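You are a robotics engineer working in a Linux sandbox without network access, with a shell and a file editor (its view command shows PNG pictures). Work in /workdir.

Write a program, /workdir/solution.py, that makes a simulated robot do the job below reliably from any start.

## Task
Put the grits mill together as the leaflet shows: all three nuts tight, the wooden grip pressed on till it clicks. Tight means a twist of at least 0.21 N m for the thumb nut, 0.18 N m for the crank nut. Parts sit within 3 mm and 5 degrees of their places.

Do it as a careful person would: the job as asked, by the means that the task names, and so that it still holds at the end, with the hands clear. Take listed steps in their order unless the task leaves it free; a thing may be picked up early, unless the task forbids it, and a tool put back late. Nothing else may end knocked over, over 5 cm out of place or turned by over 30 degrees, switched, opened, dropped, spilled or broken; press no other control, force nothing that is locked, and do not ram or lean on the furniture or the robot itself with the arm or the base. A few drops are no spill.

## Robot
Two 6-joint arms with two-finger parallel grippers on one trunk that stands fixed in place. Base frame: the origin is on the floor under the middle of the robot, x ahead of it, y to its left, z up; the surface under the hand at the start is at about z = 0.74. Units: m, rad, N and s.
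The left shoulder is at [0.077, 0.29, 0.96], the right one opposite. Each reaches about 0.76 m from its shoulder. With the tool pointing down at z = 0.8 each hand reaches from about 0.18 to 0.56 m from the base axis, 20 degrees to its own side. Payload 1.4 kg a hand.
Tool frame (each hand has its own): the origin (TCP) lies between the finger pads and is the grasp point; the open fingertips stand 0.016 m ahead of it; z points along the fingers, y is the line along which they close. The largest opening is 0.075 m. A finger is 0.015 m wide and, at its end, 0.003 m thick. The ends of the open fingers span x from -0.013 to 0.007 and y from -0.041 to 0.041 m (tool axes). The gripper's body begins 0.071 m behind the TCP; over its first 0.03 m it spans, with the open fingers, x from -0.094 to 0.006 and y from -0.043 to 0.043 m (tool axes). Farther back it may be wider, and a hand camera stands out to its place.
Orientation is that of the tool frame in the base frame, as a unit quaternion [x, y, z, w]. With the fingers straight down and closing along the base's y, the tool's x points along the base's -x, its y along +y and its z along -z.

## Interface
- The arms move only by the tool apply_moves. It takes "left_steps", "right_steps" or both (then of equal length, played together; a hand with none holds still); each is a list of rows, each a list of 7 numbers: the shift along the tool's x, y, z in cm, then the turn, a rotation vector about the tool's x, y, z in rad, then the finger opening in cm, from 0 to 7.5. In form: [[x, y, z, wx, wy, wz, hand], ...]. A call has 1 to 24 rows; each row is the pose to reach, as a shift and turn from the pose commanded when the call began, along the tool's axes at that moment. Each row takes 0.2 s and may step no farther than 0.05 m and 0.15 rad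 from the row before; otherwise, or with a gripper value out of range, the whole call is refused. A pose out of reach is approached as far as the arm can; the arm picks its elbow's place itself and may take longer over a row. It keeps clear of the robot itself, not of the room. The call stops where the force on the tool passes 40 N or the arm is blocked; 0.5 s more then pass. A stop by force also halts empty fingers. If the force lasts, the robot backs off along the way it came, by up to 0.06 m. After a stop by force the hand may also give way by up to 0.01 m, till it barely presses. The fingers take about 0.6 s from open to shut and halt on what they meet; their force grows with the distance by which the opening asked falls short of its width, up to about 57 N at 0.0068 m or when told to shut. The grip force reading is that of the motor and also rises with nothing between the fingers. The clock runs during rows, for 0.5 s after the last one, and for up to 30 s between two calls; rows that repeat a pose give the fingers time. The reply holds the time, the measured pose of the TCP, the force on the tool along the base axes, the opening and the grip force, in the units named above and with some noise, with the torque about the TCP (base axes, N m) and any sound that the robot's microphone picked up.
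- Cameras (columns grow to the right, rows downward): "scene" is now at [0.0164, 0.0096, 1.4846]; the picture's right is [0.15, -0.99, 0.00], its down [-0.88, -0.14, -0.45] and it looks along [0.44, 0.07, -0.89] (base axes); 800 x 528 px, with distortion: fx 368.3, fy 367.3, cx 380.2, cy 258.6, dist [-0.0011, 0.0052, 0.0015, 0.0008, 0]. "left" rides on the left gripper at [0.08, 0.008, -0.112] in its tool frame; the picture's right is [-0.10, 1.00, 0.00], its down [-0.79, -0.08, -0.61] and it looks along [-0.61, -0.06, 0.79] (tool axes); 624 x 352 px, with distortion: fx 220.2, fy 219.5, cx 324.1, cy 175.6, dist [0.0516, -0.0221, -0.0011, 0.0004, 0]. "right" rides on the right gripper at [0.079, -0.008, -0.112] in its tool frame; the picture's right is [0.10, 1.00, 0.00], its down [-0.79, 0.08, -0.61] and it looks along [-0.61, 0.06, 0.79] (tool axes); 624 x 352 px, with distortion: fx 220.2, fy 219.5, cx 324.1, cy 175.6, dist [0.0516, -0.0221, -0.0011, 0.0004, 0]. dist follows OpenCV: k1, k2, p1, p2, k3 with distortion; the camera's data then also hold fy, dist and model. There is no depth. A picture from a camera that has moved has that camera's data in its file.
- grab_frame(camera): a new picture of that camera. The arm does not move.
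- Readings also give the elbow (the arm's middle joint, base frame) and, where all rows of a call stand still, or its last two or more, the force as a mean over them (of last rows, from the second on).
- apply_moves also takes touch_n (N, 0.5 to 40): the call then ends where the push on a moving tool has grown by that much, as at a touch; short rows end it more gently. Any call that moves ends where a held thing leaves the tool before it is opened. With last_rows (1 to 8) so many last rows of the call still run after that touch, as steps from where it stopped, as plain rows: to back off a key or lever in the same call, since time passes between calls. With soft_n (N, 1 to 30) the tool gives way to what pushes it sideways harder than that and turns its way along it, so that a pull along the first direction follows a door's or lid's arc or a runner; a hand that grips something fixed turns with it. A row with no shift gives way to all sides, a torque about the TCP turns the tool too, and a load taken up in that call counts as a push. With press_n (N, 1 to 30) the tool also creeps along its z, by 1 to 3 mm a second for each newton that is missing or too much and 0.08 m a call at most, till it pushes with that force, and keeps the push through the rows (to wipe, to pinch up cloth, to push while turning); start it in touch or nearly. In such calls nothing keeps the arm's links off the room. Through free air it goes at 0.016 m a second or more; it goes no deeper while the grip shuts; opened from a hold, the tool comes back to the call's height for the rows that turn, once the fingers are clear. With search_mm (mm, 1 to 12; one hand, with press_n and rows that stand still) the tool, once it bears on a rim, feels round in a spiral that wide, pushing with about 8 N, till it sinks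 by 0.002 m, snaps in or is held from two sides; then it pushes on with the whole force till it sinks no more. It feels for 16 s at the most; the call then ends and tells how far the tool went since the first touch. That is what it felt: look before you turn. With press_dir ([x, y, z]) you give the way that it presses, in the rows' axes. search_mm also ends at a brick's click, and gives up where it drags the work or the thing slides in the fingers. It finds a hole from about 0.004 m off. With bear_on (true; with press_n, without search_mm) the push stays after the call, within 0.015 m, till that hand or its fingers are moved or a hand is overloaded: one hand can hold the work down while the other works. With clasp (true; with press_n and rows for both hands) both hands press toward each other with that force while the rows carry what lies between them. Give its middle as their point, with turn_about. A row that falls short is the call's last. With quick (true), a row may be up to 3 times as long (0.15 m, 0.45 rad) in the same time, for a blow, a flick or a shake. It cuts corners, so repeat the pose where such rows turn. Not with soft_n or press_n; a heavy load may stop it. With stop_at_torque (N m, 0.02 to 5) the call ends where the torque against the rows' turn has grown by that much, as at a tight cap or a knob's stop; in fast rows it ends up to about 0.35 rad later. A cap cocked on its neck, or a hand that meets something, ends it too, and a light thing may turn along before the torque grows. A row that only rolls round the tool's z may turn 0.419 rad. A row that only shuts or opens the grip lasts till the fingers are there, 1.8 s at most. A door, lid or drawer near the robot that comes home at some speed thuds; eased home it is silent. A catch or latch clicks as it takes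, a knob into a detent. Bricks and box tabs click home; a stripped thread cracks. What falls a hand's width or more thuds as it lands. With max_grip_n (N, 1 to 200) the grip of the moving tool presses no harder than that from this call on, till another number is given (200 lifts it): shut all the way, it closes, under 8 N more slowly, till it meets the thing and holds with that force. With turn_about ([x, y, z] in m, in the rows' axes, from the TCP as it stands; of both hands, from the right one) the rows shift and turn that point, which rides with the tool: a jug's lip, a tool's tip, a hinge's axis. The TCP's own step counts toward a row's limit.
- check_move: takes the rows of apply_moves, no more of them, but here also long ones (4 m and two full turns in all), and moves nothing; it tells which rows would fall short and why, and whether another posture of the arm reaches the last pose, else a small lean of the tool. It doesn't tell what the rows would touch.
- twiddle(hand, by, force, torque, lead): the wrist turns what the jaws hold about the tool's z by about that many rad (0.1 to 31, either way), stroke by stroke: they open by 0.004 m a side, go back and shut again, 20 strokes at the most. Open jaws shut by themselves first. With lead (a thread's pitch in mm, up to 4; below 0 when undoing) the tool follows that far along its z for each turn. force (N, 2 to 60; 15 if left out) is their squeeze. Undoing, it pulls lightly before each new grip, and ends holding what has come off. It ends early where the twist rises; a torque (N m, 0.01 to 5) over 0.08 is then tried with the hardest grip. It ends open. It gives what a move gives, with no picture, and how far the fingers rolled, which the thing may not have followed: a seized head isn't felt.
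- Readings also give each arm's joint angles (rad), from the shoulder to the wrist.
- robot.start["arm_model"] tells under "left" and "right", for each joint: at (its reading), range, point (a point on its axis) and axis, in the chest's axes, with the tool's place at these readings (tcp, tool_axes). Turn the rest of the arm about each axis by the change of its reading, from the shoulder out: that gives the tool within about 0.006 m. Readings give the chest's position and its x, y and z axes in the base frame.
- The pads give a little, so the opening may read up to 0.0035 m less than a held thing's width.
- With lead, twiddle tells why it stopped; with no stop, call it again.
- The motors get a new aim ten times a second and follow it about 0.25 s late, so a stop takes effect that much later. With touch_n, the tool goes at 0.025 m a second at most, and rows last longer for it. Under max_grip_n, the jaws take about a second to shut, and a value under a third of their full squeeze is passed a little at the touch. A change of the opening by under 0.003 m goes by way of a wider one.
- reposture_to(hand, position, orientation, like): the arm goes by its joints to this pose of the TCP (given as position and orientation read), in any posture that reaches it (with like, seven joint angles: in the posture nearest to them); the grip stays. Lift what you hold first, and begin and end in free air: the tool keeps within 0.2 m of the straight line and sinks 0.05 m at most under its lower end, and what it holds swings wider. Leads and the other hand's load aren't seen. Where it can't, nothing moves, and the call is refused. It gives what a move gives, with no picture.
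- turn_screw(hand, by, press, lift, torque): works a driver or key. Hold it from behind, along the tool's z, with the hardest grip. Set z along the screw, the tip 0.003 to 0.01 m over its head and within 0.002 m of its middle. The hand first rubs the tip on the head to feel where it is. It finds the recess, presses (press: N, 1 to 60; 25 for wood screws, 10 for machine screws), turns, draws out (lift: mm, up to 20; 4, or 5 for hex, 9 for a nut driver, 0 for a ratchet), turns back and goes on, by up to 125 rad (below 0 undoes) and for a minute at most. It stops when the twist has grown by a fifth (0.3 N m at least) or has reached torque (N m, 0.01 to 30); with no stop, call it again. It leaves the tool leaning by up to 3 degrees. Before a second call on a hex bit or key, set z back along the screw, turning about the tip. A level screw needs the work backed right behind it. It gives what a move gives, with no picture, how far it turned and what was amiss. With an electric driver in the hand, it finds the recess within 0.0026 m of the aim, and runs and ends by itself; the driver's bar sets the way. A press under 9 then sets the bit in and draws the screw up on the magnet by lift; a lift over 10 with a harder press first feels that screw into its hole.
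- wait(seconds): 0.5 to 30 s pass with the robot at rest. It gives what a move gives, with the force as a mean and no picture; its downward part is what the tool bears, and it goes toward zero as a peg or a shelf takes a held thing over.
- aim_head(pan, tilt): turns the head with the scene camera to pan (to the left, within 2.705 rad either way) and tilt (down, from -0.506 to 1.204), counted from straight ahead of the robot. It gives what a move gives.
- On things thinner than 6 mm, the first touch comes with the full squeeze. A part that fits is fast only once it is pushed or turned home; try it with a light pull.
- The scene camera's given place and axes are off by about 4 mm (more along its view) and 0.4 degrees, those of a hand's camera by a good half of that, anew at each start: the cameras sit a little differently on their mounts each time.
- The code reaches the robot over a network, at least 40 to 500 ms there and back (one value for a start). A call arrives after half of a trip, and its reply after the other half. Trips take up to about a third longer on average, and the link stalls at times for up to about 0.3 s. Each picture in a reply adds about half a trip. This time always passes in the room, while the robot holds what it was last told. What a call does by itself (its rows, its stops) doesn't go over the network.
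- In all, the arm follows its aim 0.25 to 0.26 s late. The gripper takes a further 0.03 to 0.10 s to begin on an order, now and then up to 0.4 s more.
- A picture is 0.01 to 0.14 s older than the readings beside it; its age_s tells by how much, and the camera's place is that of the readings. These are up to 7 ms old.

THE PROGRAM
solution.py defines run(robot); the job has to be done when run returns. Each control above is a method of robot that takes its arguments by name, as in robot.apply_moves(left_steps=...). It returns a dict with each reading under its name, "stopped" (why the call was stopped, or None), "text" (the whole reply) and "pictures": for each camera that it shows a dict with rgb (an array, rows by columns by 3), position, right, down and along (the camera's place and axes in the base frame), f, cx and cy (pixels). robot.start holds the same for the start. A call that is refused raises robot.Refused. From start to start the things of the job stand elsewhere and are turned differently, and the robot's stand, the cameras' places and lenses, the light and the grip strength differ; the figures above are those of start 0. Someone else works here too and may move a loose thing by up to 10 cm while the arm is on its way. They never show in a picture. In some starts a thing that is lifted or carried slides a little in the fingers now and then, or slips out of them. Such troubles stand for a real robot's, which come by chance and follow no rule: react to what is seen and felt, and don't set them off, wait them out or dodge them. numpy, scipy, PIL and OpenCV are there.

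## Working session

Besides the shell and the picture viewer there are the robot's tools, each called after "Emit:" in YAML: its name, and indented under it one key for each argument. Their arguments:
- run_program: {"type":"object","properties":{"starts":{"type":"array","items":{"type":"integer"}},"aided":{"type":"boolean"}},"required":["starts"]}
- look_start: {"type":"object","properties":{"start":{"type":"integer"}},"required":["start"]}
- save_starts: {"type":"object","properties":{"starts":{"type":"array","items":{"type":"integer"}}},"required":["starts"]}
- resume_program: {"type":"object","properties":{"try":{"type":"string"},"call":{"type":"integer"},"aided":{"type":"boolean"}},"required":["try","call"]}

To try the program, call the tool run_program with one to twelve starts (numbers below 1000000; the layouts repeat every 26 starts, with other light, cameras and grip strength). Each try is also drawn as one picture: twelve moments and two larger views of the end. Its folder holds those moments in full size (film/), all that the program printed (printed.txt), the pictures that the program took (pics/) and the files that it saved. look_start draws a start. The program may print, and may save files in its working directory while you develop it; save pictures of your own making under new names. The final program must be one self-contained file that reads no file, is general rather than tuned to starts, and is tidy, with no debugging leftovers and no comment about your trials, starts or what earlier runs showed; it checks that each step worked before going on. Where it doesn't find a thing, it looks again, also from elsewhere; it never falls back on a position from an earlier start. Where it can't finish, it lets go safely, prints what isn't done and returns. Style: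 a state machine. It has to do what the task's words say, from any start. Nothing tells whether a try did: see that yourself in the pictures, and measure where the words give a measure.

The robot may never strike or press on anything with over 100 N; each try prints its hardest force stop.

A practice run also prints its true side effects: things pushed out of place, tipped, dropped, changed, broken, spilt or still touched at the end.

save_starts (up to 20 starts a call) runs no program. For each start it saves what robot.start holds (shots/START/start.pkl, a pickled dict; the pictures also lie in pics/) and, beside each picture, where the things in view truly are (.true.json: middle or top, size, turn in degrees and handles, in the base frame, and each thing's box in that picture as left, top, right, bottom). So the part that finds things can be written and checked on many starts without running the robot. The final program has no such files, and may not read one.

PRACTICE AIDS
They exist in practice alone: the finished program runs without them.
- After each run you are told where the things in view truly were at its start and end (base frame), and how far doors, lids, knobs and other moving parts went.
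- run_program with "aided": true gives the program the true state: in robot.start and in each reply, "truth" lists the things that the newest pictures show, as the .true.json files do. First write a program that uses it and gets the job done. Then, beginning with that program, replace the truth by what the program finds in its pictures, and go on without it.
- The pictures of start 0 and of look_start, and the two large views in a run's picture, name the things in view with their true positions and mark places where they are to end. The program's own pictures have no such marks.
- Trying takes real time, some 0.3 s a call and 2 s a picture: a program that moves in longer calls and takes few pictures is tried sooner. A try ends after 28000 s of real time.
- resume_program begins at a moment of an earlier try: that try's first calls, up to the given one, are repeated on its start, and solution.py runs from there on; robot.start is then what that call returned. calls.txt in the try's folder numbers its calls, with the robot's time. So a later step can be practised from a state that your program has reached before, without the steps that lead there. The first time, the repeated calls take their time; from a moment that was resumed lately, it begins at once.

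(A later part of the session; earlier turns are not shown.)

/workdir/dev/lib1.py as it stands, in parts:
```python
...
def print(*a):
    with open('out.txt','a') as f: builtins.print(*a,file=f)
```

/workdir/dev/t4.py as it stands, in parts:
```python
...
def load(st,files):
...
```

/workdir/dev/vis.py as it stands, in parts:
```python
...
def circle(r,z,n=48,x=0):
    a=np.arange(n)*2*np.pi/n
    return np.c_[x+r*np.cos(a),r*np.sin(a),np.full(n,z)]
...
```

```bash
cd /workdir/dev; cat geo.py ba.py dims.json; cat mont.py dump.py
```

```text
from vis import *
D=dict(
base=dict(t=12,cr=16,ch=1.5,pr=35,pz=30,pch=1.5,hx=23,hz=40,hole=6.3,px=78,por=8,poz=82,sr=4),
pan=dict(r0=63,wo=2,ri=36.5,wi=2.2,zi=18,fl=2),
bed=dict(h=20,ch=1,pr=18,hr=12,ho=7),
runner=dict(h=22,ch=1.5,eye=20,hr=13,hx=15),
spindle=dict(r=6,z0=44,z1=66,z2=124,z3=134,hx=10,sr=4),
case=dict(z1=42,z2=48,nr=24,ni=20,ew=13,e0=38,e1=42,hx=78,hr=4.7),
hopper=dict(nr=19.5,ni=17,f0=9,f1=12,fr=24,c0=16,c1=44,w=2.5),
crank=dict(t=10,aw=6,at=9,px=84,pr=4,hx=11,a0=1),
thumb=dict(ho=4,z0=4,r0=9,ch=1),
cap=dict(z1=13,rt=9,r=13),
grip=dict(r0=10,z1=16,r1=10.5,z2=28,z3=36,rt=8),
board=dict(cr=12,sx=80,sy=70,sr=12),
)
def build(n,d,counts=None):
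    class P: pass
    p=P(); p.__dict__.update(d)
    if n=='base':
        L=[('red',[slab(-100,100,72,p.cr,0),slab(-100,100,72,p.cr,p.t-p.ch),slab(-100+p.ch,100-p.ch,72-p.ch,p.cr-p.ch,p.t),slab(-1,1,1,.5,p.t),slab(-1,1,1,.5,0)]),
           ('red',lathe([(0,p.t),(p.pr,p.t),(p.pr,p.pz-p.pch),(p.pr-p.pch,p.pz),(0,p.pz)])),
           ('iron',[hexagon(p.hx,p.pz,24),hexagon(p.hx,p.hz,24),circle(p.hole,p.hz,24),circle(p.hole,p.pz,24)])]
        for x in (-p.px,p.px): L+=[('red',lathe([(0,p.t),(p.por,p.t),(p.por,p.poz),(0,p.poz)],24,x)),('steel',lathe([(0,p.poz),(p.sr,p.poz),(p.sr,96),(p.sr-1,97),(0,97)],16,x))]
    if n=='pan': L=[('steel',lathe([(p.ri,0),(p.r0,0),(66,22),(66-p.wo,22),(p.r0-p.wo,p.fl),(p.ri+p.wi,p.fl),(p.ri+p.wi,p.zi),(p.ri,p.zi)]))]
    if n=='bed': L=[('granite',lathe([(p.pr,0),(45,0),(45,p.h),(p.pr,p.h)])),('iron',lathe([(p.ho,10),(p.pr,10),(p.pr,p.h),(p.hr,p.h),(p.hr,34),(p.ho,34)],24))]
    if n=='runner': L=[('sand',lathe([(p.eye,0),(45,0),(45,p.h-p.ch),(45-p.ch,p.h),(p.eye,p.h)])),('iron',[circle(p.hr,14),circle(p.hr,38),hexagon(p.hx,38),hexagon(p.hx,14)])]
    if n=='spindle': L=[('steel',lathe([(0,0),(p.r-1,0),(p.r,1),(p.r,p.z0)],24)+[hexagon(14,p.z0,24),hexagon(14,p.z1,24)]+lathe([(p.r,p.z1+1),(p.r,p.z2)],24)+[hexagon(p.hx,p.z2,24),hexagon(p.hx,p.z3,24)]+lathe([(p.sr,p.z3),(p.sr,142),(p.sr-1,143),(0,143)],24))]
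    if n=='case':
        L=[('cream',lathe([(48,0),(51,0),(51,p.z1),(p.nr,p.z2),(p.nr,58),(p.ni,58),(p.ni,p.z2-3),(48,p.z1-3)]))]
        for s in (1,-1):
            rings=[slab(49,91,p.ew,.2,p.e0),slab(49,91,p.ew,.2,p.e1),slab(p.hx-p.hr-.01,p.hx+p.hr+.01,p.hr+.01,p.hr,p.e1),slab(p.hx-p.hr-.01,p.hx+p.hr+.01,p.hr+.01,p.hr,p.e0)]
            L.append(('cream',[r*[s,s,1] for r in rings]))
    if n=='hopper': L=[('copper',lathe([(p.ni,0),(p.nr,0),(p.nr,p.f0),(p.fr,p.f0),(p.fr,p.f1),(p.nr,p.f1),(p.nr,p.c0),(43,p.c1),(43,54),(43-p.w,54),(43-p.w,p.c1+1),(p.ni,p.c0+1)]))]
    if n=='crank': L=[('iron',[circle(12,0,24),circle(12,p.t,24),hexagon(p.hx,p.t,24),hexagon(p.hx,0,24)]),('iron',[slab(10,p.px,p.aw,.01,p.a0,1),slab(10,p.px,p.aw,.01,p.at,1),slab(40,40.02,.01,.001,p.at,1),slab(40,40.02,.01,.001,p.a0,1)]),('iron',lathe([(0,0),(93-p.px,0),(93-p.px,p.t),(p.pr,p.t),(p.pr,27),(p.pr-1,28),(0,28)],24,p.px))]
    if n=='thumb': L=[('brass',lathe([(p.ho,0),(p.r0,0),(p.r0,p.z0),(13.8,p.z0),(13.8,15-p.ch),(13.8-p.ch,15),(p.ho,15)],24))]
    if n=='cap': L=[('black',lathe([(0,0),(p.r,0),(p.r,p.z1),(p.rt,16),(0,16)],24))]
    if n=='grip': L=[('walnut',lathe([(0,0),(p.r0,0),(p.r1,p.z1),(13,p.z2),(13,p.z3),(p.rt,41),(0,41)],24))]
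    if n=='board' or n=='board2':
        L=[('white',[slab(-125,125,150,p.cr,0),slab(-125,125,150,p.cr,10),slab(-1,1,1,.5,10),slab(-1,1,1,.5,0)])]
        if n=='board': L.append(('white',[r+[p.sx,p.sy,0] for r in lathe([(7,10),(p.sr,10),(p.sr,40),(7,40)],24)]))
    return Shape(L,counts)
NAMES={'grits mill base':'base','meal pan':'pan','bed stone':'bed','mill spindle':'spindle','runner stone':'runner','stone case':'case','hopper':'hopper','mill crank':'crank','thumb nut':'thumb','crank nut':'cap','crank grip':'grip','white board':'board'}
def tpose(t):
    n=NAMES[t['name']]
    if n=='board' and t['size'][2]<0.02: n='board2'
    T=mk(rz(np.radians(t['yaw'])),t['centre'])@mk(None,(-0.0405 if n=='crank' else 0,0,0)); T[2,3]=t['foot_top_z'][0] if t['tilt']==0 else t['centre'][2]-t['size'][2]/2
    return n,T
from geo import *
import geo, pickle, time, json, os, glob
np.set_printoptions(suppress=True, linewidth=200)
D['finger']=dict(a0=-6,b0=3,t0=3,a1=-13,b1=6,t1=7,a2=-36,b2=6,t2=17,i2=1,z2=-30,a3=-92,b3=7,t3=25,i3=3,z3=-66,zt=16)
_b=geo.build
def build(n,d,counts=None):
    if n.startswith('finger'):
        s=1 if n=='finger' else -1
        def ring(a,b,i,t,z): return np.array([[a,i*s,z],[b,i*s,z],[b,t*s,z],[a,t*s,z]])[::s]
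        g=d
        return Shape([('iron',[ring(-20,-19.9,10,10.1,g['z3']),ring(g['a3'],g['b3'],g['i3'],g['t3'],g['z3']),ring(g['a2'],g['b2'],g['i2'],g['t2'],g['z2']),ring(g['a1'],g['b1'],0,g['t1'],0),ring(g['a0'],g['b0'],0,g['t0'],g['zt']),ring(-2,-1.9,1,1.1,g['zt'])])],counts)
    return _b(n,d,counts)
def dk(n): return n.rstrip('2')
if os.path.exists('dims.json'):
    for k,v in json.load(open('dims.json')).items():
        for a in v:
            if a in D[k]: D[k][a]=v[a]
def shapes(): return {n:build(n,D[dk(n)]) for n in list(D)+['board2','finger2']}
class Node:
    def __init__(s,T,sp,sr): s.T=T.copy(); s.T0=T.copy(); s.w=1/np.r_[np.ones(3)*sp,np.ones(3)*sr]**2
    def off(s): E=inv(s.T0)@s.T; return np.r_[E[:3,3],rv(E)]
def chain(c):
    T=np.eye(4); fr=[]
    for e in c:
        if isinstance(e,Node): T=T@e.T; fr.append((e,T,1))
        elif isinstance(e,tuple): fr.append((e[0],T,-1)); T=T@inv(e[0].T)
        else: T=T@e
    return T,fr
def toolpose(r,h): return mk(fk(h,np.delete(r[h+'_joint angles'],2))[:3,:3],r[h+'_position'])
def gripmask(v,C,w,S,grow=4):
    m=np.zeros((v.h,v.w),np.uint8)
    for n,s in (('finger',1),('finger2',-1)):
        for q in v.px(app(C@mk(None,(0,s*w/2,0)),S[n].quads)): cv2.fillConvexPoly(m,q.round().astype(np.int32),1)
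    b=np.array([[x,y,z] for x in (-0.094,0.007) for y in (-1,1) for z in (-0.066,-0.16)])*[1,max(0.045,w/2+0.026),1]
    cv2.fillConvexPoly(m,cv2.convexHull(v.px(app(C,b)).round().astype(np.int32)),1)
    return cv2.dilate(m,cv2.getStructuringElement(cv2.MORPH_ELLIPSE,(2*grow+1,)*2))
def adjust(obs,sigmas,free=(),dsig=3.0,verbose=True,S=None):
    """obs: list of (view, [(name, chain)])"""
    nodes=[]
    for v,its in obs:
        for n,c in its:
            for e,_,_ in chain(c)[1]:
                if e not in nodes: nodes.append(e)
    col={id(e):6*i for i,e in enumerate(nodes)}; dims=[(n,k) for n in free for k in D[n]] if free and isinstance(free[0],str) else list(free); N=6*len(nodes)+len(dims)
    d0=np.array([D[n][k] for n,k in dims],float)
    for sg in sigmas:
        if S is None or dims: S=shapes()
        dP={n:[] for n in S}
        for j,(n,k) in enumerate(dims):
            for m in S:
                if dk(m)==n: dP[m].append((6*len(nodes)+j,(build(m,{**D[n],k:D[n][k]+0.01},S[m].counts).p-S[m].p)/0.01))
        Js,Ps,Es=[],[],[]
        for v,its in obs:
            ch=[chain(c) for n,c in its]; v.score={}
            for (n,c),(T,fr),(i,con) in zip(its,ch,edges(v,[(S[n],T) for (n,c),(T,_) in zip(its,ch)])):
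                if len(i)==0: continue
                P,uv,nn=frame(v,S[n],T,i); pos,e=peaks(v,uv,nn,int(np.ceil(2.5*sg+1))); g=jac(v,P,nn)
                cols=[];J=[]
                for nd,F,sn in fr:
                    gl=g@F[:3,:3]; J.append(sn*np.c_[gl,np.cross(app(inv(F),P),gl)]); cols+=list(range(col[id(nd)],col[id(nd)]+6))
                for j,d in dP[n]: J.append(((d[i]@T[:3,:3].T)*g).sum(1)[:,None]); cols.append(j)
                Js.append((np.array(cols),np.hstack(J))); Ps.append(pos); Es.append(e*np.where(con,1,0.5)[:,None]); v.score[n]=((e*np.exp(-pos**2/2)).max(1)[con].mean() if con.any() else 0,con.sum())
        w0=np.r_[np.concatenate([e.w for e in nodes]),np.full(len(dims),1/dsig**2)]; x0=np.r_[np.concatenate([e.off() for e in nodes]),np.array([D[n][k] for n,k in dims])-d0]; x=np.zeros(N)
        for s in (sg,sg*0.8,sg*0.65):
            H=np.diag(w0); b=-w0*x0; tot=cnt=0
            for (cols,J),pos,e in zip(Js,Ps,Es):
                r=pos-(J@x[cols])[:,None]; w=e*e*np.exp(-r*r/(2*s*s)); w/=(w.sum(1)+0.15)[:,None]; tot+=w.sum(); cnt+=len(w); w/=4*(s*s+0.1)
                H[np.ix_(cols,cols)]+=(J.T*w.sum(1))@J; b[cols]+=J.T@(w*pos).sum(1)
            x=np.linalg.solve(H,b)
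        for e in nodes: k=col[id(e)]; e.T=e.T@mk(ex(x[k+3:k+6]),x[k:k+3])
        for j,(n,k) in enumerate(dims): D[n][k]=float(D[n][k]+x[6*len(nodes)+j])
        if verbose: print('sg',sg,'inl',round(tot/cnt,3),end='; ')
    return tot/cnt
def save():
    json.dump(D,open('dims.json','w'))
def showd(ns):
    for n in ns: print(n,{k:round(v,1) for k,v in D[n].items()})
{"base": {"t": 12.790132666011425, "cr": 22.105675961625206, "ch": 0.19028079796688135, "pr": 39.8205040034772, "pz": 32.61908634588127, "pch": -0.0855215572621631, "hx": 24.866927330196518, "hz": 44.33108212704061, "hole": 5.988358791993952, "px": 78.17421424020381, "por": 8.529519409558596, "poz": 81.83579246417429, "sr": 3.7674234626121197}, "pan": {"r0": 63.4569936284507, "wo": 2.386942749376357, "ri": 43.47133827896863, "wi": 0.05288733158164676, "zi": 18.053662052853774, "fl": 2.656978040628846}, "bed": {"h": 19.63856840096391, "ch": 1.0, "pr": 19.082189647419437, "hr": 11.999095803620943, "ho": 7.097942391500012}, "runner": {"h": 21.12786966938086, "ch": 0.191629097525021, "eye": 20.89896640510681, "hr": 13.94329652270478, "hx": 14.54715901879389}, "spindle": {"r": 5.97049011904911, "z0": 29.53705790402109, "z1": 68.68915395136415, "z2": 126.06992464289064, "z3": 136.02417868331696, "hx": 9.828256550405838, "sr": 3.889442292566539}, "case": {"z1": 45.16808726780039, "z2": 44.49595213273594, "nr": 22.938535316624147, "ni": 23.200332240375662, "ew": 12.039140136033158, "e0": 47.763732554350284, "e1": 47.92157572464746, "hx": 78.18871179529458, "hr": 4.3636232051785635}, "hopper": {"nr": 20.94098659259674, "ni": 19.10988100193135, "f0": 12.161920768612259, "f1": 15.200193340488036, "fr": 26.813363523710834, "c0": 13.99545585812579, "c1": 41.74263662316461, "w": 2.5671252761390226}, "crank": {"t": 9.734312972892674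, "aw": 5.9503748012153395, "at": 9.11871390553319, "px": 84.11015262933086, "pr": 3.7802618116605666, "hx": 10.428716391334858, "a0": 0.7077336582269904}, "thumb": {"ho": 4.075544836939415, "z0": 5.789941613426705, "r0": 7.29105492980867, "ch": 0.04402022014976911}, "cap": {"z1": 12.784861240691296, "rt": 10.170050310424546, "r": 12.538282798440699}, "grip": {"r0": 10.584132995828165, "z1": 18.339915031822198, "r1": 10.675474588988566, "z2": 31.58110881999349, "z3": 30.76692699403151, "rt": 9.5016705698236}, "board": {"cr": 11.856824773002813, "sx": 80.1688110004687, "sy": 70.14504530896721, "sr": 13.568799208692013}, "finger": {"a0": -5.515405105978783, "b0": 5.283794483036905, "t0": 2.674578447479001, "a1": -18.29147031634098, "b1": 5.354150407739961, "t1": 5.161624373794717, "a2": -30.18574538599917, "b2": 5.226900419792801, "t2": 7.622476151260522, "i2": 0.8841414042177088, "z2": -12.724182235531726, "a3": -84.13312314024112, "b3": 5.381693956677767, "t3": 31.574685207102377, "i3": 4.3386819919749025, "z3": -70.53703922971042, "zt": 14.119743653715512}}import sys, cv2, numpy as np
# usage: mont.py cols scale rot180 files...
c=int(sys.argv[1]); s=float(sys.argv[2]); rot=int(sys.argv[3]); ims=[]
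for f in sys.argv[4:]:
    crop=None
    if ':' in f: f,cr=f.split(':'); crop=[int(x) for x in cr.split(',')]
    im=cv2.imread(f)
    if crop: im=im[crop[1]:crop[3],crop[0]:crop[2]]
    if rot and 'scene' not in f: im=im[::-1,::-1]
    im=cv2.resize(im,None,fx=s,fy=s,interpolation=cv2.INTER_CUBIC if s>=1 else cv2.INTER_AREA)
    cv2.putText(im,f.split('/')[-1][:-4],(4,14),0,0.5,(0,255,255),1); ims.append(im)
H=max(i.shape[0] for i in ims); W=max(i.shape[1] for i in ims)
out=np.zeros((H*((len(ims)+c-1)//c),W*c,3),np.uint8)
for k,i in enumerate(ims): out[k//c*H:k//c*H+i.shape[0],k%c*W:k%c*W+i.shape[1]]=i
import os
cv2.imwrite(os.environ.get('O','/workdir/v/a.png'),out)
import sys,pickle,cv2,os,glob
d=sorted(glob.glob('/workdir/runs/%s*'%sys.argv[1]))[-1]
L=pickle.load(open(d+'/log.pkl','rb')); os.system('rm -rf /workdir/p; mkdir /workdir/p'); k=0
for e in L:
    if e['kind']=='pic':
        f='p/%02d_%s_%s.png'%(k,e['h'],e['tag'].replace(' ','')); cv2.imwrite('/workdir/'+f,e['pic']['rgb'][:,:,::-1]); k+=1; print(f,end=' ')
```

View /workdir/start0/pics/000_scene.png

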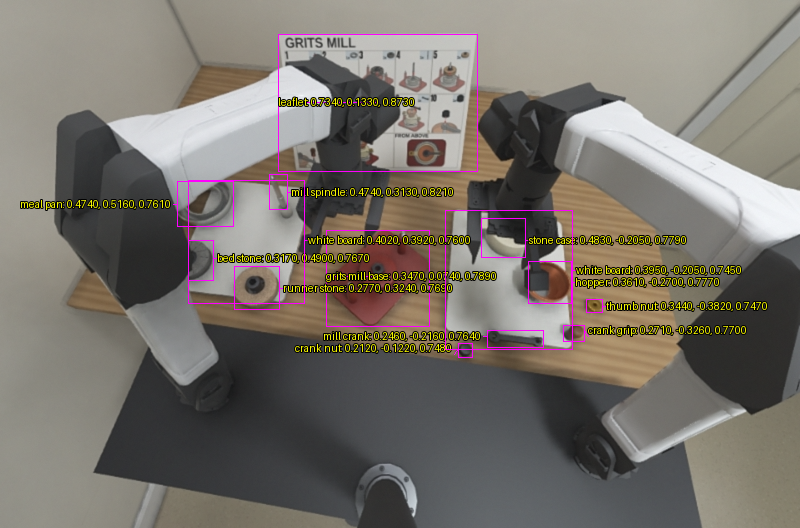

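```bash
cd /workdir; ls p | head -80; ls runs/005_start0 runs/005_start0/pics | head -80; cat shots/0/pics/*scene*.true.json | head -c 4500; ls shots/0 shots/0/pics
```

```text
00_left_bedstone.png
01_left_bedstone.png
02_right_bedstone.png
03_left_bedstone.png
04_left_runnerstone.png
05_left_runnerstone.png
06_right_runnerstone.png
07_left_runnerstone.png
08_left_base.png
09_left_base.png
10_left_base.png
11_right_thumbnut.png
12_left_thumbnut.png
13_right_crankgrip.png
14_left_crankgrip.png
runs/005_start0:
calls.txt
film
film.png
log.pkl
out.txt
pics
printed.txt
solution.py

runs/005_start0/pics:
000_left.json
000_left.png
000_right.json
000_right.png
000_scene.json
000_scene.png
004_scene.json
004_scene.png
007_left.json
007_left.png
011_left.json
011_left.png
014_left.json
014_left.png
018_left.json
018_left.png
021_left.json
021_left.png
024_left.json
024_left.png
028_left.json
028_left.png
031_left.json
031_left.png
035_left.json
035_left.png
038_left.json
038_left.png
042_left.json
042_left.png
045_left.json
045_left.png
049_left.json
049_left.png
052_left.json
052_left.png
055_left.json
055_left.png
059_left.json
059_left.png
062_left.json
062_left.png
066_left.json
066_left.png
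069_left.json
069_left.png
073_left.json
073_left.png
076_left.json
076_left.png
080_left.json
080_left.png
085_right.json
085_right.png
088_right.json
088_right.png
091_right.json
091_right.png
095_right.json
095_right.png
098_right.json
098_right.png
102_right.json
102_right.png
105_right.json
105_right.png
109_right.json
109_right.png
112_right.json
{"time_s": 0.0, "things": [{"name": "grits mill base", "centre": [0.347, 0.074, 0.789], "size": [0.2, 0.144, 0.097], "yaw": -34.0, "tilt": 0, "foot_top_z": [0.74, 0.837], "box": [326, 230, 429, 326]}, {"name": "meal pan", "centre": [0.474, 0.516, 0.761], "size": [0.132, 0.132, 0.022], "yaw": 105.0, "tilt": 0, "foot_top_z": [0.75, 0.772], "box": [177, 181, 233, 226]}, {"name": "bed stone", "centre": [0.317, 0.49, 0.767], "size": [0.09, 0.09, 0.034], "yaw": 29.0, "tilt": 0, "foot_top_z": [0.75, 0.784], "box": [188, 240, 213, 280]}, {"name": "mill spindle", "centre": [0.474, 0.313, 0.821], "size": [0.016, 0.014, 0.143], "yaw": -89.0, "tilt": 0, "foot_top_z": [0.75, 0.893], "box": [269, 174, 287, 209]}, {"name": "runner stone", "centre": [0.277, 0.324, 0.769], "size": [0.09, 0.09, 0.038], "yaw": -77.0, "tilt": 0, "foot_top_z": [0.75, 0.788], "box": [234, 266, 279, 309]}, {"name": "stone case", "centre": [0.483, -0.205, 0.779], "size": [0.182, 0.102, 0.058], "yaw": -90.0, "tilt": 0, "foot_top_z": [0.75, 0.808], "box": [481, 218, 525, 257]}, {"name": "hopper", "centre": [0.361, -0.27, 0.777], "size": [0.086, 0.086, 0.054], "yaw": 153.0, "tilt": 0, "foot_top_z": [0.75, 0.804], "box": [528, 261, 571, 303]}, {"name": "mill crank", "centre": [0.246, -0.216, 0.764], "size": [0.105, 0.024, 0.028], "yaw": -89.0, "tilt": 0, "foot_top_z": [0.75, 0.778], "box": [487, 330, 543, 347]}, {"name": "thumb nut", "centre": [0.344, -0.382, 0.747],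 "size": [0.028, 0.028, 0.015], "yaw": 30.0, "tilt": 0, "foot_top_z": [0.74, 0.755], "box": [586, 299, 602, 312]}, {"name": "thumb nut", "centre": [0.57, -0.164, 0.747], "size": [0.028, 0.028, 0.015], "yaw": -134.0, "tilt": 0, "foot_top_z": [0.74, 0.755]}, {"name": "crank nut", "centre": [0.212, -0.122, 0.748], "size": [0.026, 0.026, 0.016], "yaw": 1.0, "tilt": 0, "foot_top_z": [0.74, 0.756], "box": [458, 343, 472, 357]}, {"name": "crank grip", "centre": [0.271, -0.326, 0.77], "size": [0.026, 0.026, 0.041], "yaw": 6.0, "tilt": 0, "foot_top_z": [0.75, 0.791], "box": [563, 325, 584, 341]}, {"name": "white board", "centre": [0.395, -0.205, 0.745], "size": [0.25, 0.3, 0.01], "yaw": -90.0, "tilt": 0, "foot_top_z": [0.74, 0.75], "box": [445, 210, 572, 349]}, {"name": "white board", "centre": [0.402, 0.392, 0.76], "size": [0.25, 0.3, 0.04], "yaw": -89.0, "tilt": 0, "foot_top_z": [0.74, 0.78], "box": [188, 180, 304, 303]}, {"name": "leaflet", "centre": [0.734, 0.133, 0.873], "size": [0.42, 0.193, 0.265], "yaw": -82.0, "tilt": 0, "foot_top_z": [0.74, 1.005], "box": [278, 34, 477, 171]}]}shots/0:
pics
start.pkl

shots/0/pics:
000_left.json
000_left.png
000_left.true.json
000_right.json
000_right.png
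000_right.true.json
000_scene.json
000_scene.png
000_scene.true.json
```

```bash
cd /workdir; python dev/mont.py 3 0.85 1 p/00* p/01* p/02* p/05* p/06* p/08* p/11* p/12* p/13*; ls runs/004_start0/pics/*.png runs/003_start0/pics/*.png; python - <<'E'
import pickle
for d in ['003_start0','004_start0','005_start0']:
    try:
        L=pickle.load(open('runs/%s/log.pkl'%d,'rb'))
        print(d,[(e['h'][0],e['tag']) for e in L if e['kind']=='pic'])
    except Exception as e: print(e)
E
```

```text
runs/003_start0/pics/000_left.png
runs/003_start0/pics/000_right.png
runs/003_start0/pics/000_scene.png
runs/003_start0/pics/004_left.png
runs/003_start0/pics/006_left.png
runs/003_start0/pics/010_left.png
runs/003_start0/pics/012_left.png
runs/003_start0/pics/016_left.png
runs/003_start0/pics/018_left.png
runs/003_start0/pics/022_left.png
runs/003_start0/pics/024_left.png
runs/003_start0/pics/028_left.png
runs/003_start0/pics/030_left.png
runs/003_start0/pics/033_scene.png
runs/004_start0/pics/000_left.png
runs/004_start0/pics/000_right.png
runs/004_start0/pics/000_scene.png
runs/004_start0/pics/005_left.png
runs/004_start0/pics/010_left.png
runs/004_start0/pics/012_left.png
runs/004_start0/pics/017_left.png
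runs/004_start0/pics/019_left.png
runs/004_start0/pics/023_left.png
runs/004_start0/pics/027_left.png
runs/004_start0/pics/029_left.png
runs/004_start0/pics/031_left.png
runs/004_start0/pics/036_right.png
runs/004_start0/pics/041_right.png
runs/004_start0/pics/043_right.png
runs/004_start0/pics/048_right.png
runs/004_start0/pics/051_right.png
runs/004_start0/pics/055_right.png
runs/004_start0/pics/058_right.png
runs/004_start0/pics/063_right.png
runs/004_start0/pics/065_right.png
runs/004_start0/pics/071_right.png
runs/004_start0/pics/073_right.png
runs/004_start0/pics/077_scene.png
[Errno 2] No such file or directory: 'runs/003_start0/log.pkl'
004_start0 [('l', 'grits mill base'), ('l', 'runner stone'), ('l', 'runner stone'), ('l', 'bed stone'), ('l', 'bed stone'), ('l', 'meal pan'), ('l', 'spindle'), ('l', 'spindle'), ('l', 'spindle'), ('r', 'stone case'), ('r', 'hopper'), ('r', 'hopper'), ('r', 'mill crank'), ('r', 'mill crank'), ('r', 'crank grip'), ('r', 'crank grip'), ('r', 'thumb nut'), ('r', 'thumb nut'), ('r', 'crank nut'), ('r', 'crank nut'), ('s', 'scene')]
005_start0 [('s', 'scene'), ('l', 'r'), ('l', 'r'), ('l', 'r'), ('l', 'r'), ('l', 'r'), ('l', 'r'), ('l', 'r'), ('l', 'r'), ('l', 'r'), ('l', 'r'), ('l', 'r'), ('l', 'r'), ('l', 'r'), ('l', 'r'), ('l', 'r'), ('l', 'r'), ('l', 'r'), ('l', 'r'), ('l', 'r'), ('l', 'r'), ('l', 'r'), ('l', 'r'), ('r', 'r'), ('r', 'r'), ('r', 'r'), ('r', 'r'), ('r', 'r'), ('r', 'r'), ('r', 'r'), ('r', 'r'), ('r', 'r'), ('r', 'r'), ('r', 'r'), ('r', 'r'), ('r', 'r'), ('r', 'r'), ('r', 'r'), ('r', 'r'), ('r', 'r'), ('r', 'r'), ('r', 'r'), ('r', 'r'), ('r', 'r'), ('r', 'r'), ('r', 'other'), ('r', 'other'), ('r', 'other')]
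```

View /workdir/v/a.png

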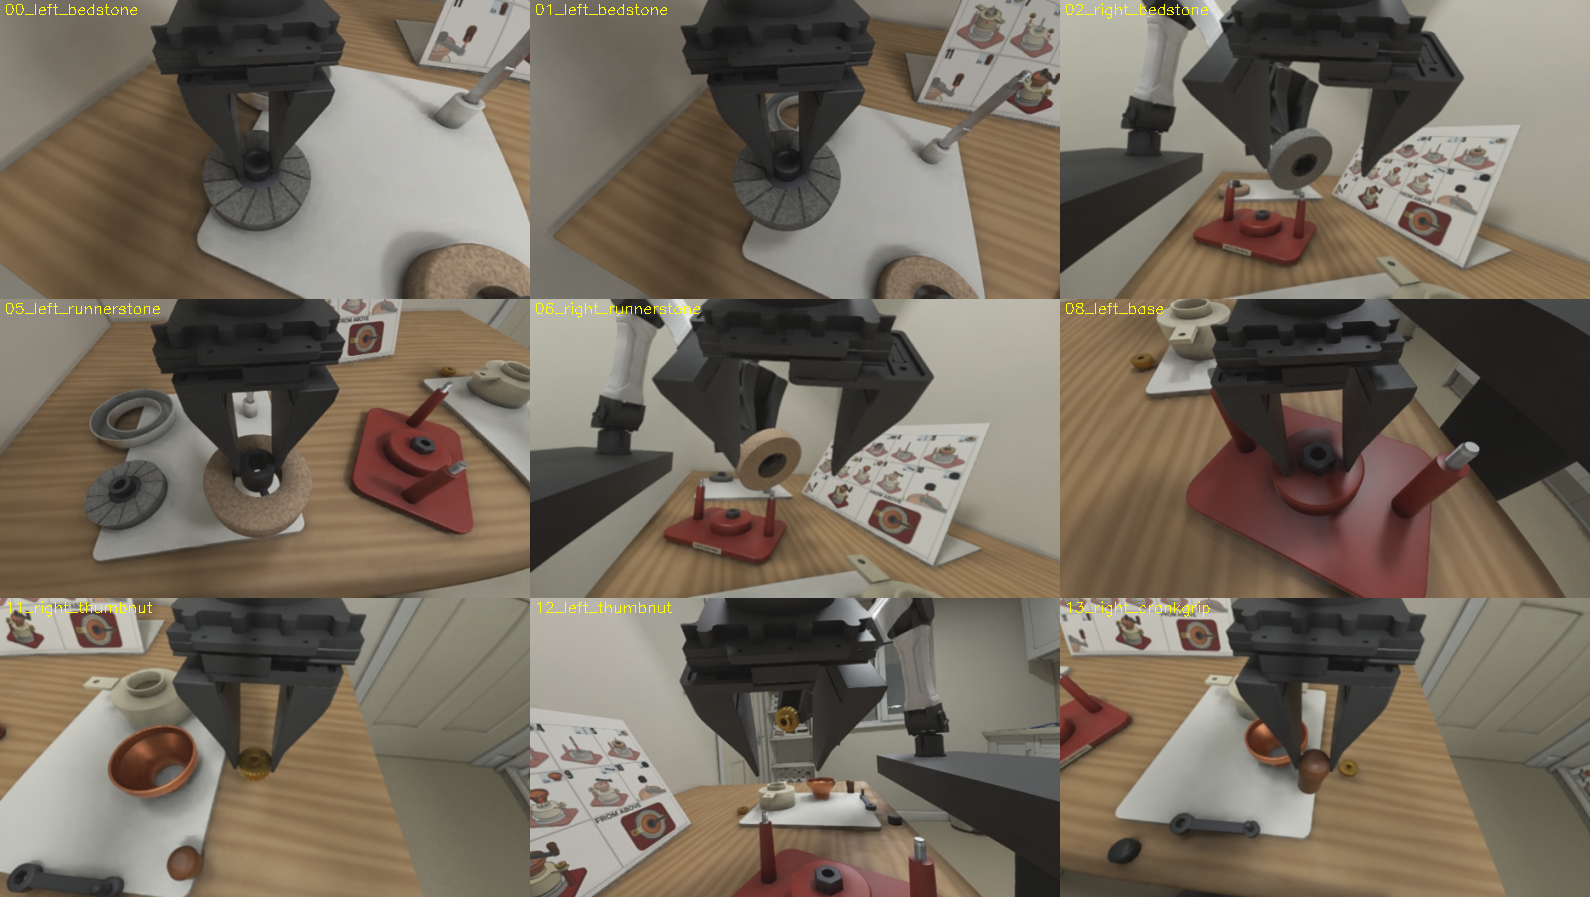

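```bash
cd /workdir; tail -28 runs/008_start19/out.txt | cut -c1-220; tail -5 runs/008_start19/calls.txt | cut -c1-200; python - <<'E'
import pickle
L=pickle.load(open('runs/008_start19/log.pkl','rb'))
print([e['r']['text'] for e in L if e['kind']=='move' and e['tag']=='repost'][0])
E
cat dev/t10.py; cat dev/t8.py
```

```text
l  t 13.9 cmd [0.4174 0.0488 0.785 ] err [ 29.8 -15.3  11.2] [-4.6 -5.1  0.8] F [14.1, -8.1, -3.3] [-0.27, 0.11, -0.08] g 0.0184 59.9 
   truth [([0.53, 0.022, 0.789], -17.0, 0)]
l  t 15.7 cmd [0.3954 0.0528 0.785 ] err [ 33.2 -10.2  11.7] [-4.5 -5.1  2.9] F [14.9, -5.7, -5.2] [-0.41, 0.06, -0.04] g 0.0188 60.5 
   truth [([0.512, 0.032, 0.789], -18.0, 0)]
l  t 17.5 cmd [0.3734 0.0568 0.785 ] err [34.6 -7.7 12.1] [-4.7 -5.   4.1] F [13.2, -3.7, -5.0] [-0.52, 0.15, 0.02] g 0.0188 60.0 
   truth [([0.492, 0.04, 0.789], -17.0, 0)]
l  t 19.3 cmd [0.3514 0.0608 0.785 ] err [33.9 -6.8 12.5] [-4.6 -4.7  4.7] F [13.3, -3.8, -5.6] [-0.61, 0.04, 0.13] g 0.0188 60.0 
   truth [([0.471, 0.047, 0.789], -15.0, 0)]
l  t 21.1 cmd [0.3294 0.0648 0.785 ] err [34.7 -7.1 13.1] [-4.6 -4.8  5.3] F [13.6, -3.1, -10.0] [-0.56, 0.13, 0.06] g 0.0188 59.6 
   truth [([0.451, 0.053, 0.789], -13.0, 0)]
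l  t 22.9 cmd [0.3074 0.0688 0.785 ] err [34.4 -8.3 13.8] [-4.9 -4.5  5.7] F [13.7, -2.3, -10.1] [-0.64, 0.21, 0.12] g 0.0188 59.3 
   truth [([0.43, 0.058, 0.789], -12.0, 0)]
l  t 24.2 cmd [0.3418 0.0605 0.7988] err [ 2.4  2.8 -0.5] [ 0.1 -0.2  0.7] F [4.4, 1.3, -4.8] [-0.34, 0.21, -0.14] g 0.0187 60.1 
l  t 25.4 cmd [0.3418 0.0605 0.7988] err [ 2.4  2.7 -0.5] [ 0.1 -0.1  0.7] F [0.2, 0.0, 1.0] [0.0, -0.02, 0.03] g 0.0504 0.0 
l  t 27.0 cmd [0.3418 0.0605 0.9188] err [ 2.   2.  -4.1] [ 0.  -0.3  0.5] F [-0.1, 0.9, -0.7] [-0.04, -0.05, -0.03] g 0.0504 0.0 
l repost t 28.1 cmd [0.36 0.25 0.95] err [13.2  1.8  2.5] [ 0.5 -4.2  1. ] F [-2.6, -1.1, -0.7] [0.03, -0.07, 0.03] g 0.0504 0.0 
l  t 29.4 cmd [0.39 0.25 0.95] err [-2.1 -0.3  0.3] [ 0.2 -0.6  0.3] F [-1.7, 0.1, -0.5] [0.03, -0.03, 0.03] g 0.0504 0.1 
l  t 30.6 cmd [0.36 0.25 0.95] err [3.8 1.5 0.2] [ 0.3  0.2 -0. ] F [1.4, -0.3, 1.0] [0.02, -0.02, 0.03] g 0.0504 0.0 
r  t 32.9 cmd [ 0.45 -0.33  0.8 ] err [-7.8 -2.6  2.1] [-0.3  0.9  0. ] F [-2.2, -0.5, 0.1] [0.02, 0.0, 0.0] g 0.0001 45.7 
r  t 34.1 cmd [ 0.45  -0.33   0.765] err [ 3.4 -3.3  8.8] [-0.4 -0.6  0. ] F [-0.2, -0.1, 2.2] [-0.01, 0.04, 0.02] g 0.0001 45.6 
r  t 35.1 cmd [ 0.45  -0.33   0.757] err [ 4.4 -3.6  9.4] [-0.4 -0.7 -0. ] F [-0.6, -0.1, 1.5] [-0.01, 0.03, 0.05] g 0.0001 44.8 
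r  t 36.1 cmd [ 0.45  -0.33   0.749] err [ 4.4 -3.4 16.9] [-0.4 -0.7  0. ] F [-0.5, -1.0, 7.5] [0.04, 0.12, 0.01] g 0.0001 45.2 
r  t 37.1 cmd [ 0.45  -0.33   0.741] err [ 4.3 -3.5 24.6] [-0.4 -0.8  0. ] F [-2.4, 0.1, 11.7] [-0.02, 0.09, 0.05] g 0.0001 44.2 
r  t 38.1 cmd [ 0.45  -0.33   0.733] err [ 4.3 -3.7 32.1] [-0.4 -0.8 -0. ] F [-4.2, 0.6, 14.8] [0.01, 0.14, -0.01] g 0.0001 45.9 
r  t 39.1 cmd [ 0.45  -0.33   0.725] err [ 4.5 -3.7 39.6] [-0.4 -0.7 -0. ] F [-5.7, 0.3, 20.9] [0.01, 0.14, 0.05] g 0.0001 45.4 
r  t 40.1 cmd [ 0.45  -0.33   0.717] err [ 4.5 -3.7 47.1] [-0.4 -0.7 -0. ] F [-6.3, 0.9, 25.3] [0.03, 0.17, 0.01] g 0.0001 44.8 
r  t 41.1 cmd [ 0.45  -0.33   0.709] err [ 4.6 -3.6 54.4] [-0.4 -0.2 -0.1] F [-6.9, -0.2, 29.9] [-0.04, 0.16, 0.03] g 0.0001 44.9 
r  t 43.1 cmd [ 0.45  -0.33   0.859] err [ -3.   -2.5 -11.5] [-0.2  1.3  0. ] F [-0.1, 0.3, -0.5] [-0.06, -0.03, 0.0] g 0.0001 45.3 
51 38.1 s apply_moves
52 39.1 s apply_moves
53 40.1 s apply_moves
54 41.1 s apply_moves
55 43.1 s apply_moves
t: 28.1
left_position: [0.3732, 0.2518, 0.9525]
left_orientation: [-0.009, 0.983, 0.006, 0.186]
left_wrist_force: [-2.6, -1.1, -0.7]
left_torque: [0.03, -0.07, 0.03]
left_grip_width: 0.0504
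left_grip_force: 0.0
left_joint angles: [0.169, 0.003, 0.0, 1.934, 0.838, 1.646, 0.171]
left_elbow: [0.0819, 0.2982, 1.2226]
right_position: [0.2992, -0.4011, 0.9535]
right_orientation: [0.0, 1.0, -0.002, 0.004]
right_wrist_force: [-0.1, -0.2, 0.0]
right_torque: [-0.01, 0.0, 0.01]
right_grip_width: 0.075
right_grip_force: 0.1
right_joint angles: [-0.342, 0.108, 0.0, 1.815, 1.211, 1.573, -0.342]
right_elbow: [0.1047, -0.3158, 1.2222]
chest position: [0.0, 0.0001, 0.96]
chest axes: [[1.0, 0.0001, 0.0], [-0.0001, 1.0, 0.0], [0.0, 0.0, 1.0]]
head pan, tilt: [0.061, 1.044]
from ba import *
L=[e for e in pickle.load(open(f'../runs/006_start0/log.pkl','rb')) if e['kind']=='move']
def f(e):
    h=e['h']; q=np.delete(e['r'][h+'_joint angles'],2); return (ik(h,e['cmd'])-q),-jacobian(h,q).T@np.r_[e['r'][h+'_wrist_force'],e['r'][h+'_torque']]
for e in L:
    if 70<e['r']['t']<82: d,t=f(e); print(e['r']['t'],(d*1000).round(0),t.round(2))
L=[e for st in (19,17,11) for e in pickle.load(open(f'../runs/007_start{st}/log.pkl','rb')) if e['kind']=='move' and e['tag']=='stair']
X=np.array([f(e) for e in L])
for j in range(6): p=np.polyfit(X[:,0,j],X[:,1,j],1); print(j,p.round(2),(X[:,1,j]-np.polyval(p,X[:,0,j])).std().round(3))
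# dead band vs posture
R=[]
for fn in glob.glob('../runs/005*/log.pkl'):
    prev={}
    for e in pickle.load(open(fn,'rb')):
        if e['kind']!='move': continue
        h=e['h']; q=np.delete(e['r'][h+'_joint angles'],2)
        if h in prev:
            Dm=inv(prev[h])@e['cmd']; qq=ik(h,prev[h]@mk(ex(rv(Dm)*0.8),Dm[:3,3]*0.8)); R.append(np.r_[q,ik(h,e['cmd'])-qq,ik(h,e['cmd'])-q])
        prev[h]=e['cmd']
R=np.array(R); q=R[:,:6]; r2=0.264*np.sin(q[:,1])+0.252*np.sin(q[:,1]+q[:,2]-0.24)
for j in range(6):
    for s in (1,-1):
        k=R[:,6+j]*s>0.04; p=np.polyfit(r2[k]-0.35,R[k,12+j]*1000,1); print(j+1,s,k.sum(),p.round(1),(R[k,12+j]*1000-np.polyval(p,r2[k]-0.35)).std().round(1))
from ba import *
rows=pickle.load(open('/tmp/rows.pkl','rb'))
def J(h,q):
    T=fk(h,q); o=[]
    for j in range(6):
        U=fk(h,q+1e-5*np.eye(6)[j]); o.append(np.r_[U[:3,3]-T[:3,3],rv(U[:3,:3]@T[:3,:3].T)]/1e-5)
    return np.array(o).T
Z=np.zeros((3,3)); I=np.eye(3)
def feats(h,r):
    q=r[:6]; j=J(h,q); T=fk(h,q); R=T[:3,:3]; A=rz(-SIDE[h]*q[0])
    return dict(J=j,Jw=np.vstack([j[:3]*0,j[3:]]),Jv=np.vstack([j[:3],j[3:]*0]),tp=np.vstack([R,Z]),tr=np.vstack([Z,R]),wp=np.vstack([I,Z]),wr=np.vstack([Z,I]),ar=np.vstack([Z,A]),ap=np.vstack([A,Z]),bl=j*np.sign(r[24:30]),sag=(j*j[2])[:,1:4])
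W=np.array([1,1,1,.25,.25,.25])
for m in (['J','tp'],['J','tp','wp'],['J','tp','wp','wr'],['J','tp','wp','bl'],['J','tp','wp','sag'],['Jw','Jv','tp'],['ar','ap','tp'],['Jw','Jv','tp','wp','wr','tr'],['Jw','Jv','tp','wp','wr','tr','bl','sag']):
    res=[];xs=[]
    for st in (0,22,25):
      for h in SIDE:
        R=[r for s,g,r in rows if s==st and g==h]
        A=np.vstack([np.hstack([feats(h,r)[k] for k in m])*W[:,None] for r in R]); b=np.concatenate([r[6:12]*W for r in R])
        x=np.linalg.solve(A.T@A+np.eye(A.shape[1])*0.25/30**2,A.T@b); res.append((b-A@x).reshape(-1,6)/W); xs.append(x)
    print(m,np.vstack(res).std(0).round(2))
    if m in(['J','tp','wp','bl'],['Jw','Jv','tp']): print(np.array(xs).round(1))
```

```bash
cd /workdir; cat > dev/lay.py <<'E'
import json,glob,cv2,numpy as np
def things(s):
    T={}
    for f in glob.glob(f'/workdir/shots/{s}/pics/*.true.json'):
        for t in json.load(open(f))['things']: T[(t['name'],tuple(t['centre']))]=t
    return list(T.values())
if __name__=='__main__':
    col={'grits mill base':(0,0,200),'meal pan':(150,150,150),'bed stone':(70,70,70),'mill spindle':(255,0,0),'runner stone':(120,170,210),'stone case':(0,180,0),'hopper':(0,110,230),'mill crank':(0,0,0),'thumb nut':(0,200,220),'crank nut':(200,0,200),'crank grip':(20,50,110),'white board':(210,210,210),'leaflet':(255,200,150)}
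    W,H,k=330,190,220; out=np.full((H*6,W*5,3),255,np.uint8)
    for s in range(26):
        im=out[s//5*H:s//5*H+H,s%5*W:s%5*W+W]; P=lambda x,y:(int(W/2+15-y*k),int(H+5-x*k))
        for y in (.3,-.3): cv2.circle(im,P(.06,y),int(.48*k),(230,230,180),1)
        cv2.line(im,P(.15,.7),P(.15,-.7),(0,0,0),1)
        for t in sorted(things(s),key=lambda t:-t['size'][0]):
            c=t['centre']; a=np.radians(t['yaw']); u=np.array([np.cos(a),np.sin(a)])*t['size'][0]/2; v=np.array([-np.sin(a),np.cos(a)])*t['size'][1]/2
            if t['name'] in('grits mill base','stone case','mill crank','white board','leaflet'): cv2.polylines(im,[np.array([P(*(c[:2]+i*u+j*v)) for i,j in((1,1),(1,-1),(-1,-1),(-1,1))])],True,col[t['name']],1,cv2.LINE_AA)
            else: cv2.circle(im,P(*c[:2]),max(2,int(t['size'][0]/2*k)),col.get(t['name'],(255,0,255)),-1,cv2.LINE_AA)
        cv2.putText(im,str(s),(3,16),0,.6,(0,0,0),1); cv2.rectangle(im,(0,0),(W,H),(0,0,0))
    cv2.imwrite('/workdir/v/a.png',out)
E
python dev/lay.py
```

```text
(no output)
```

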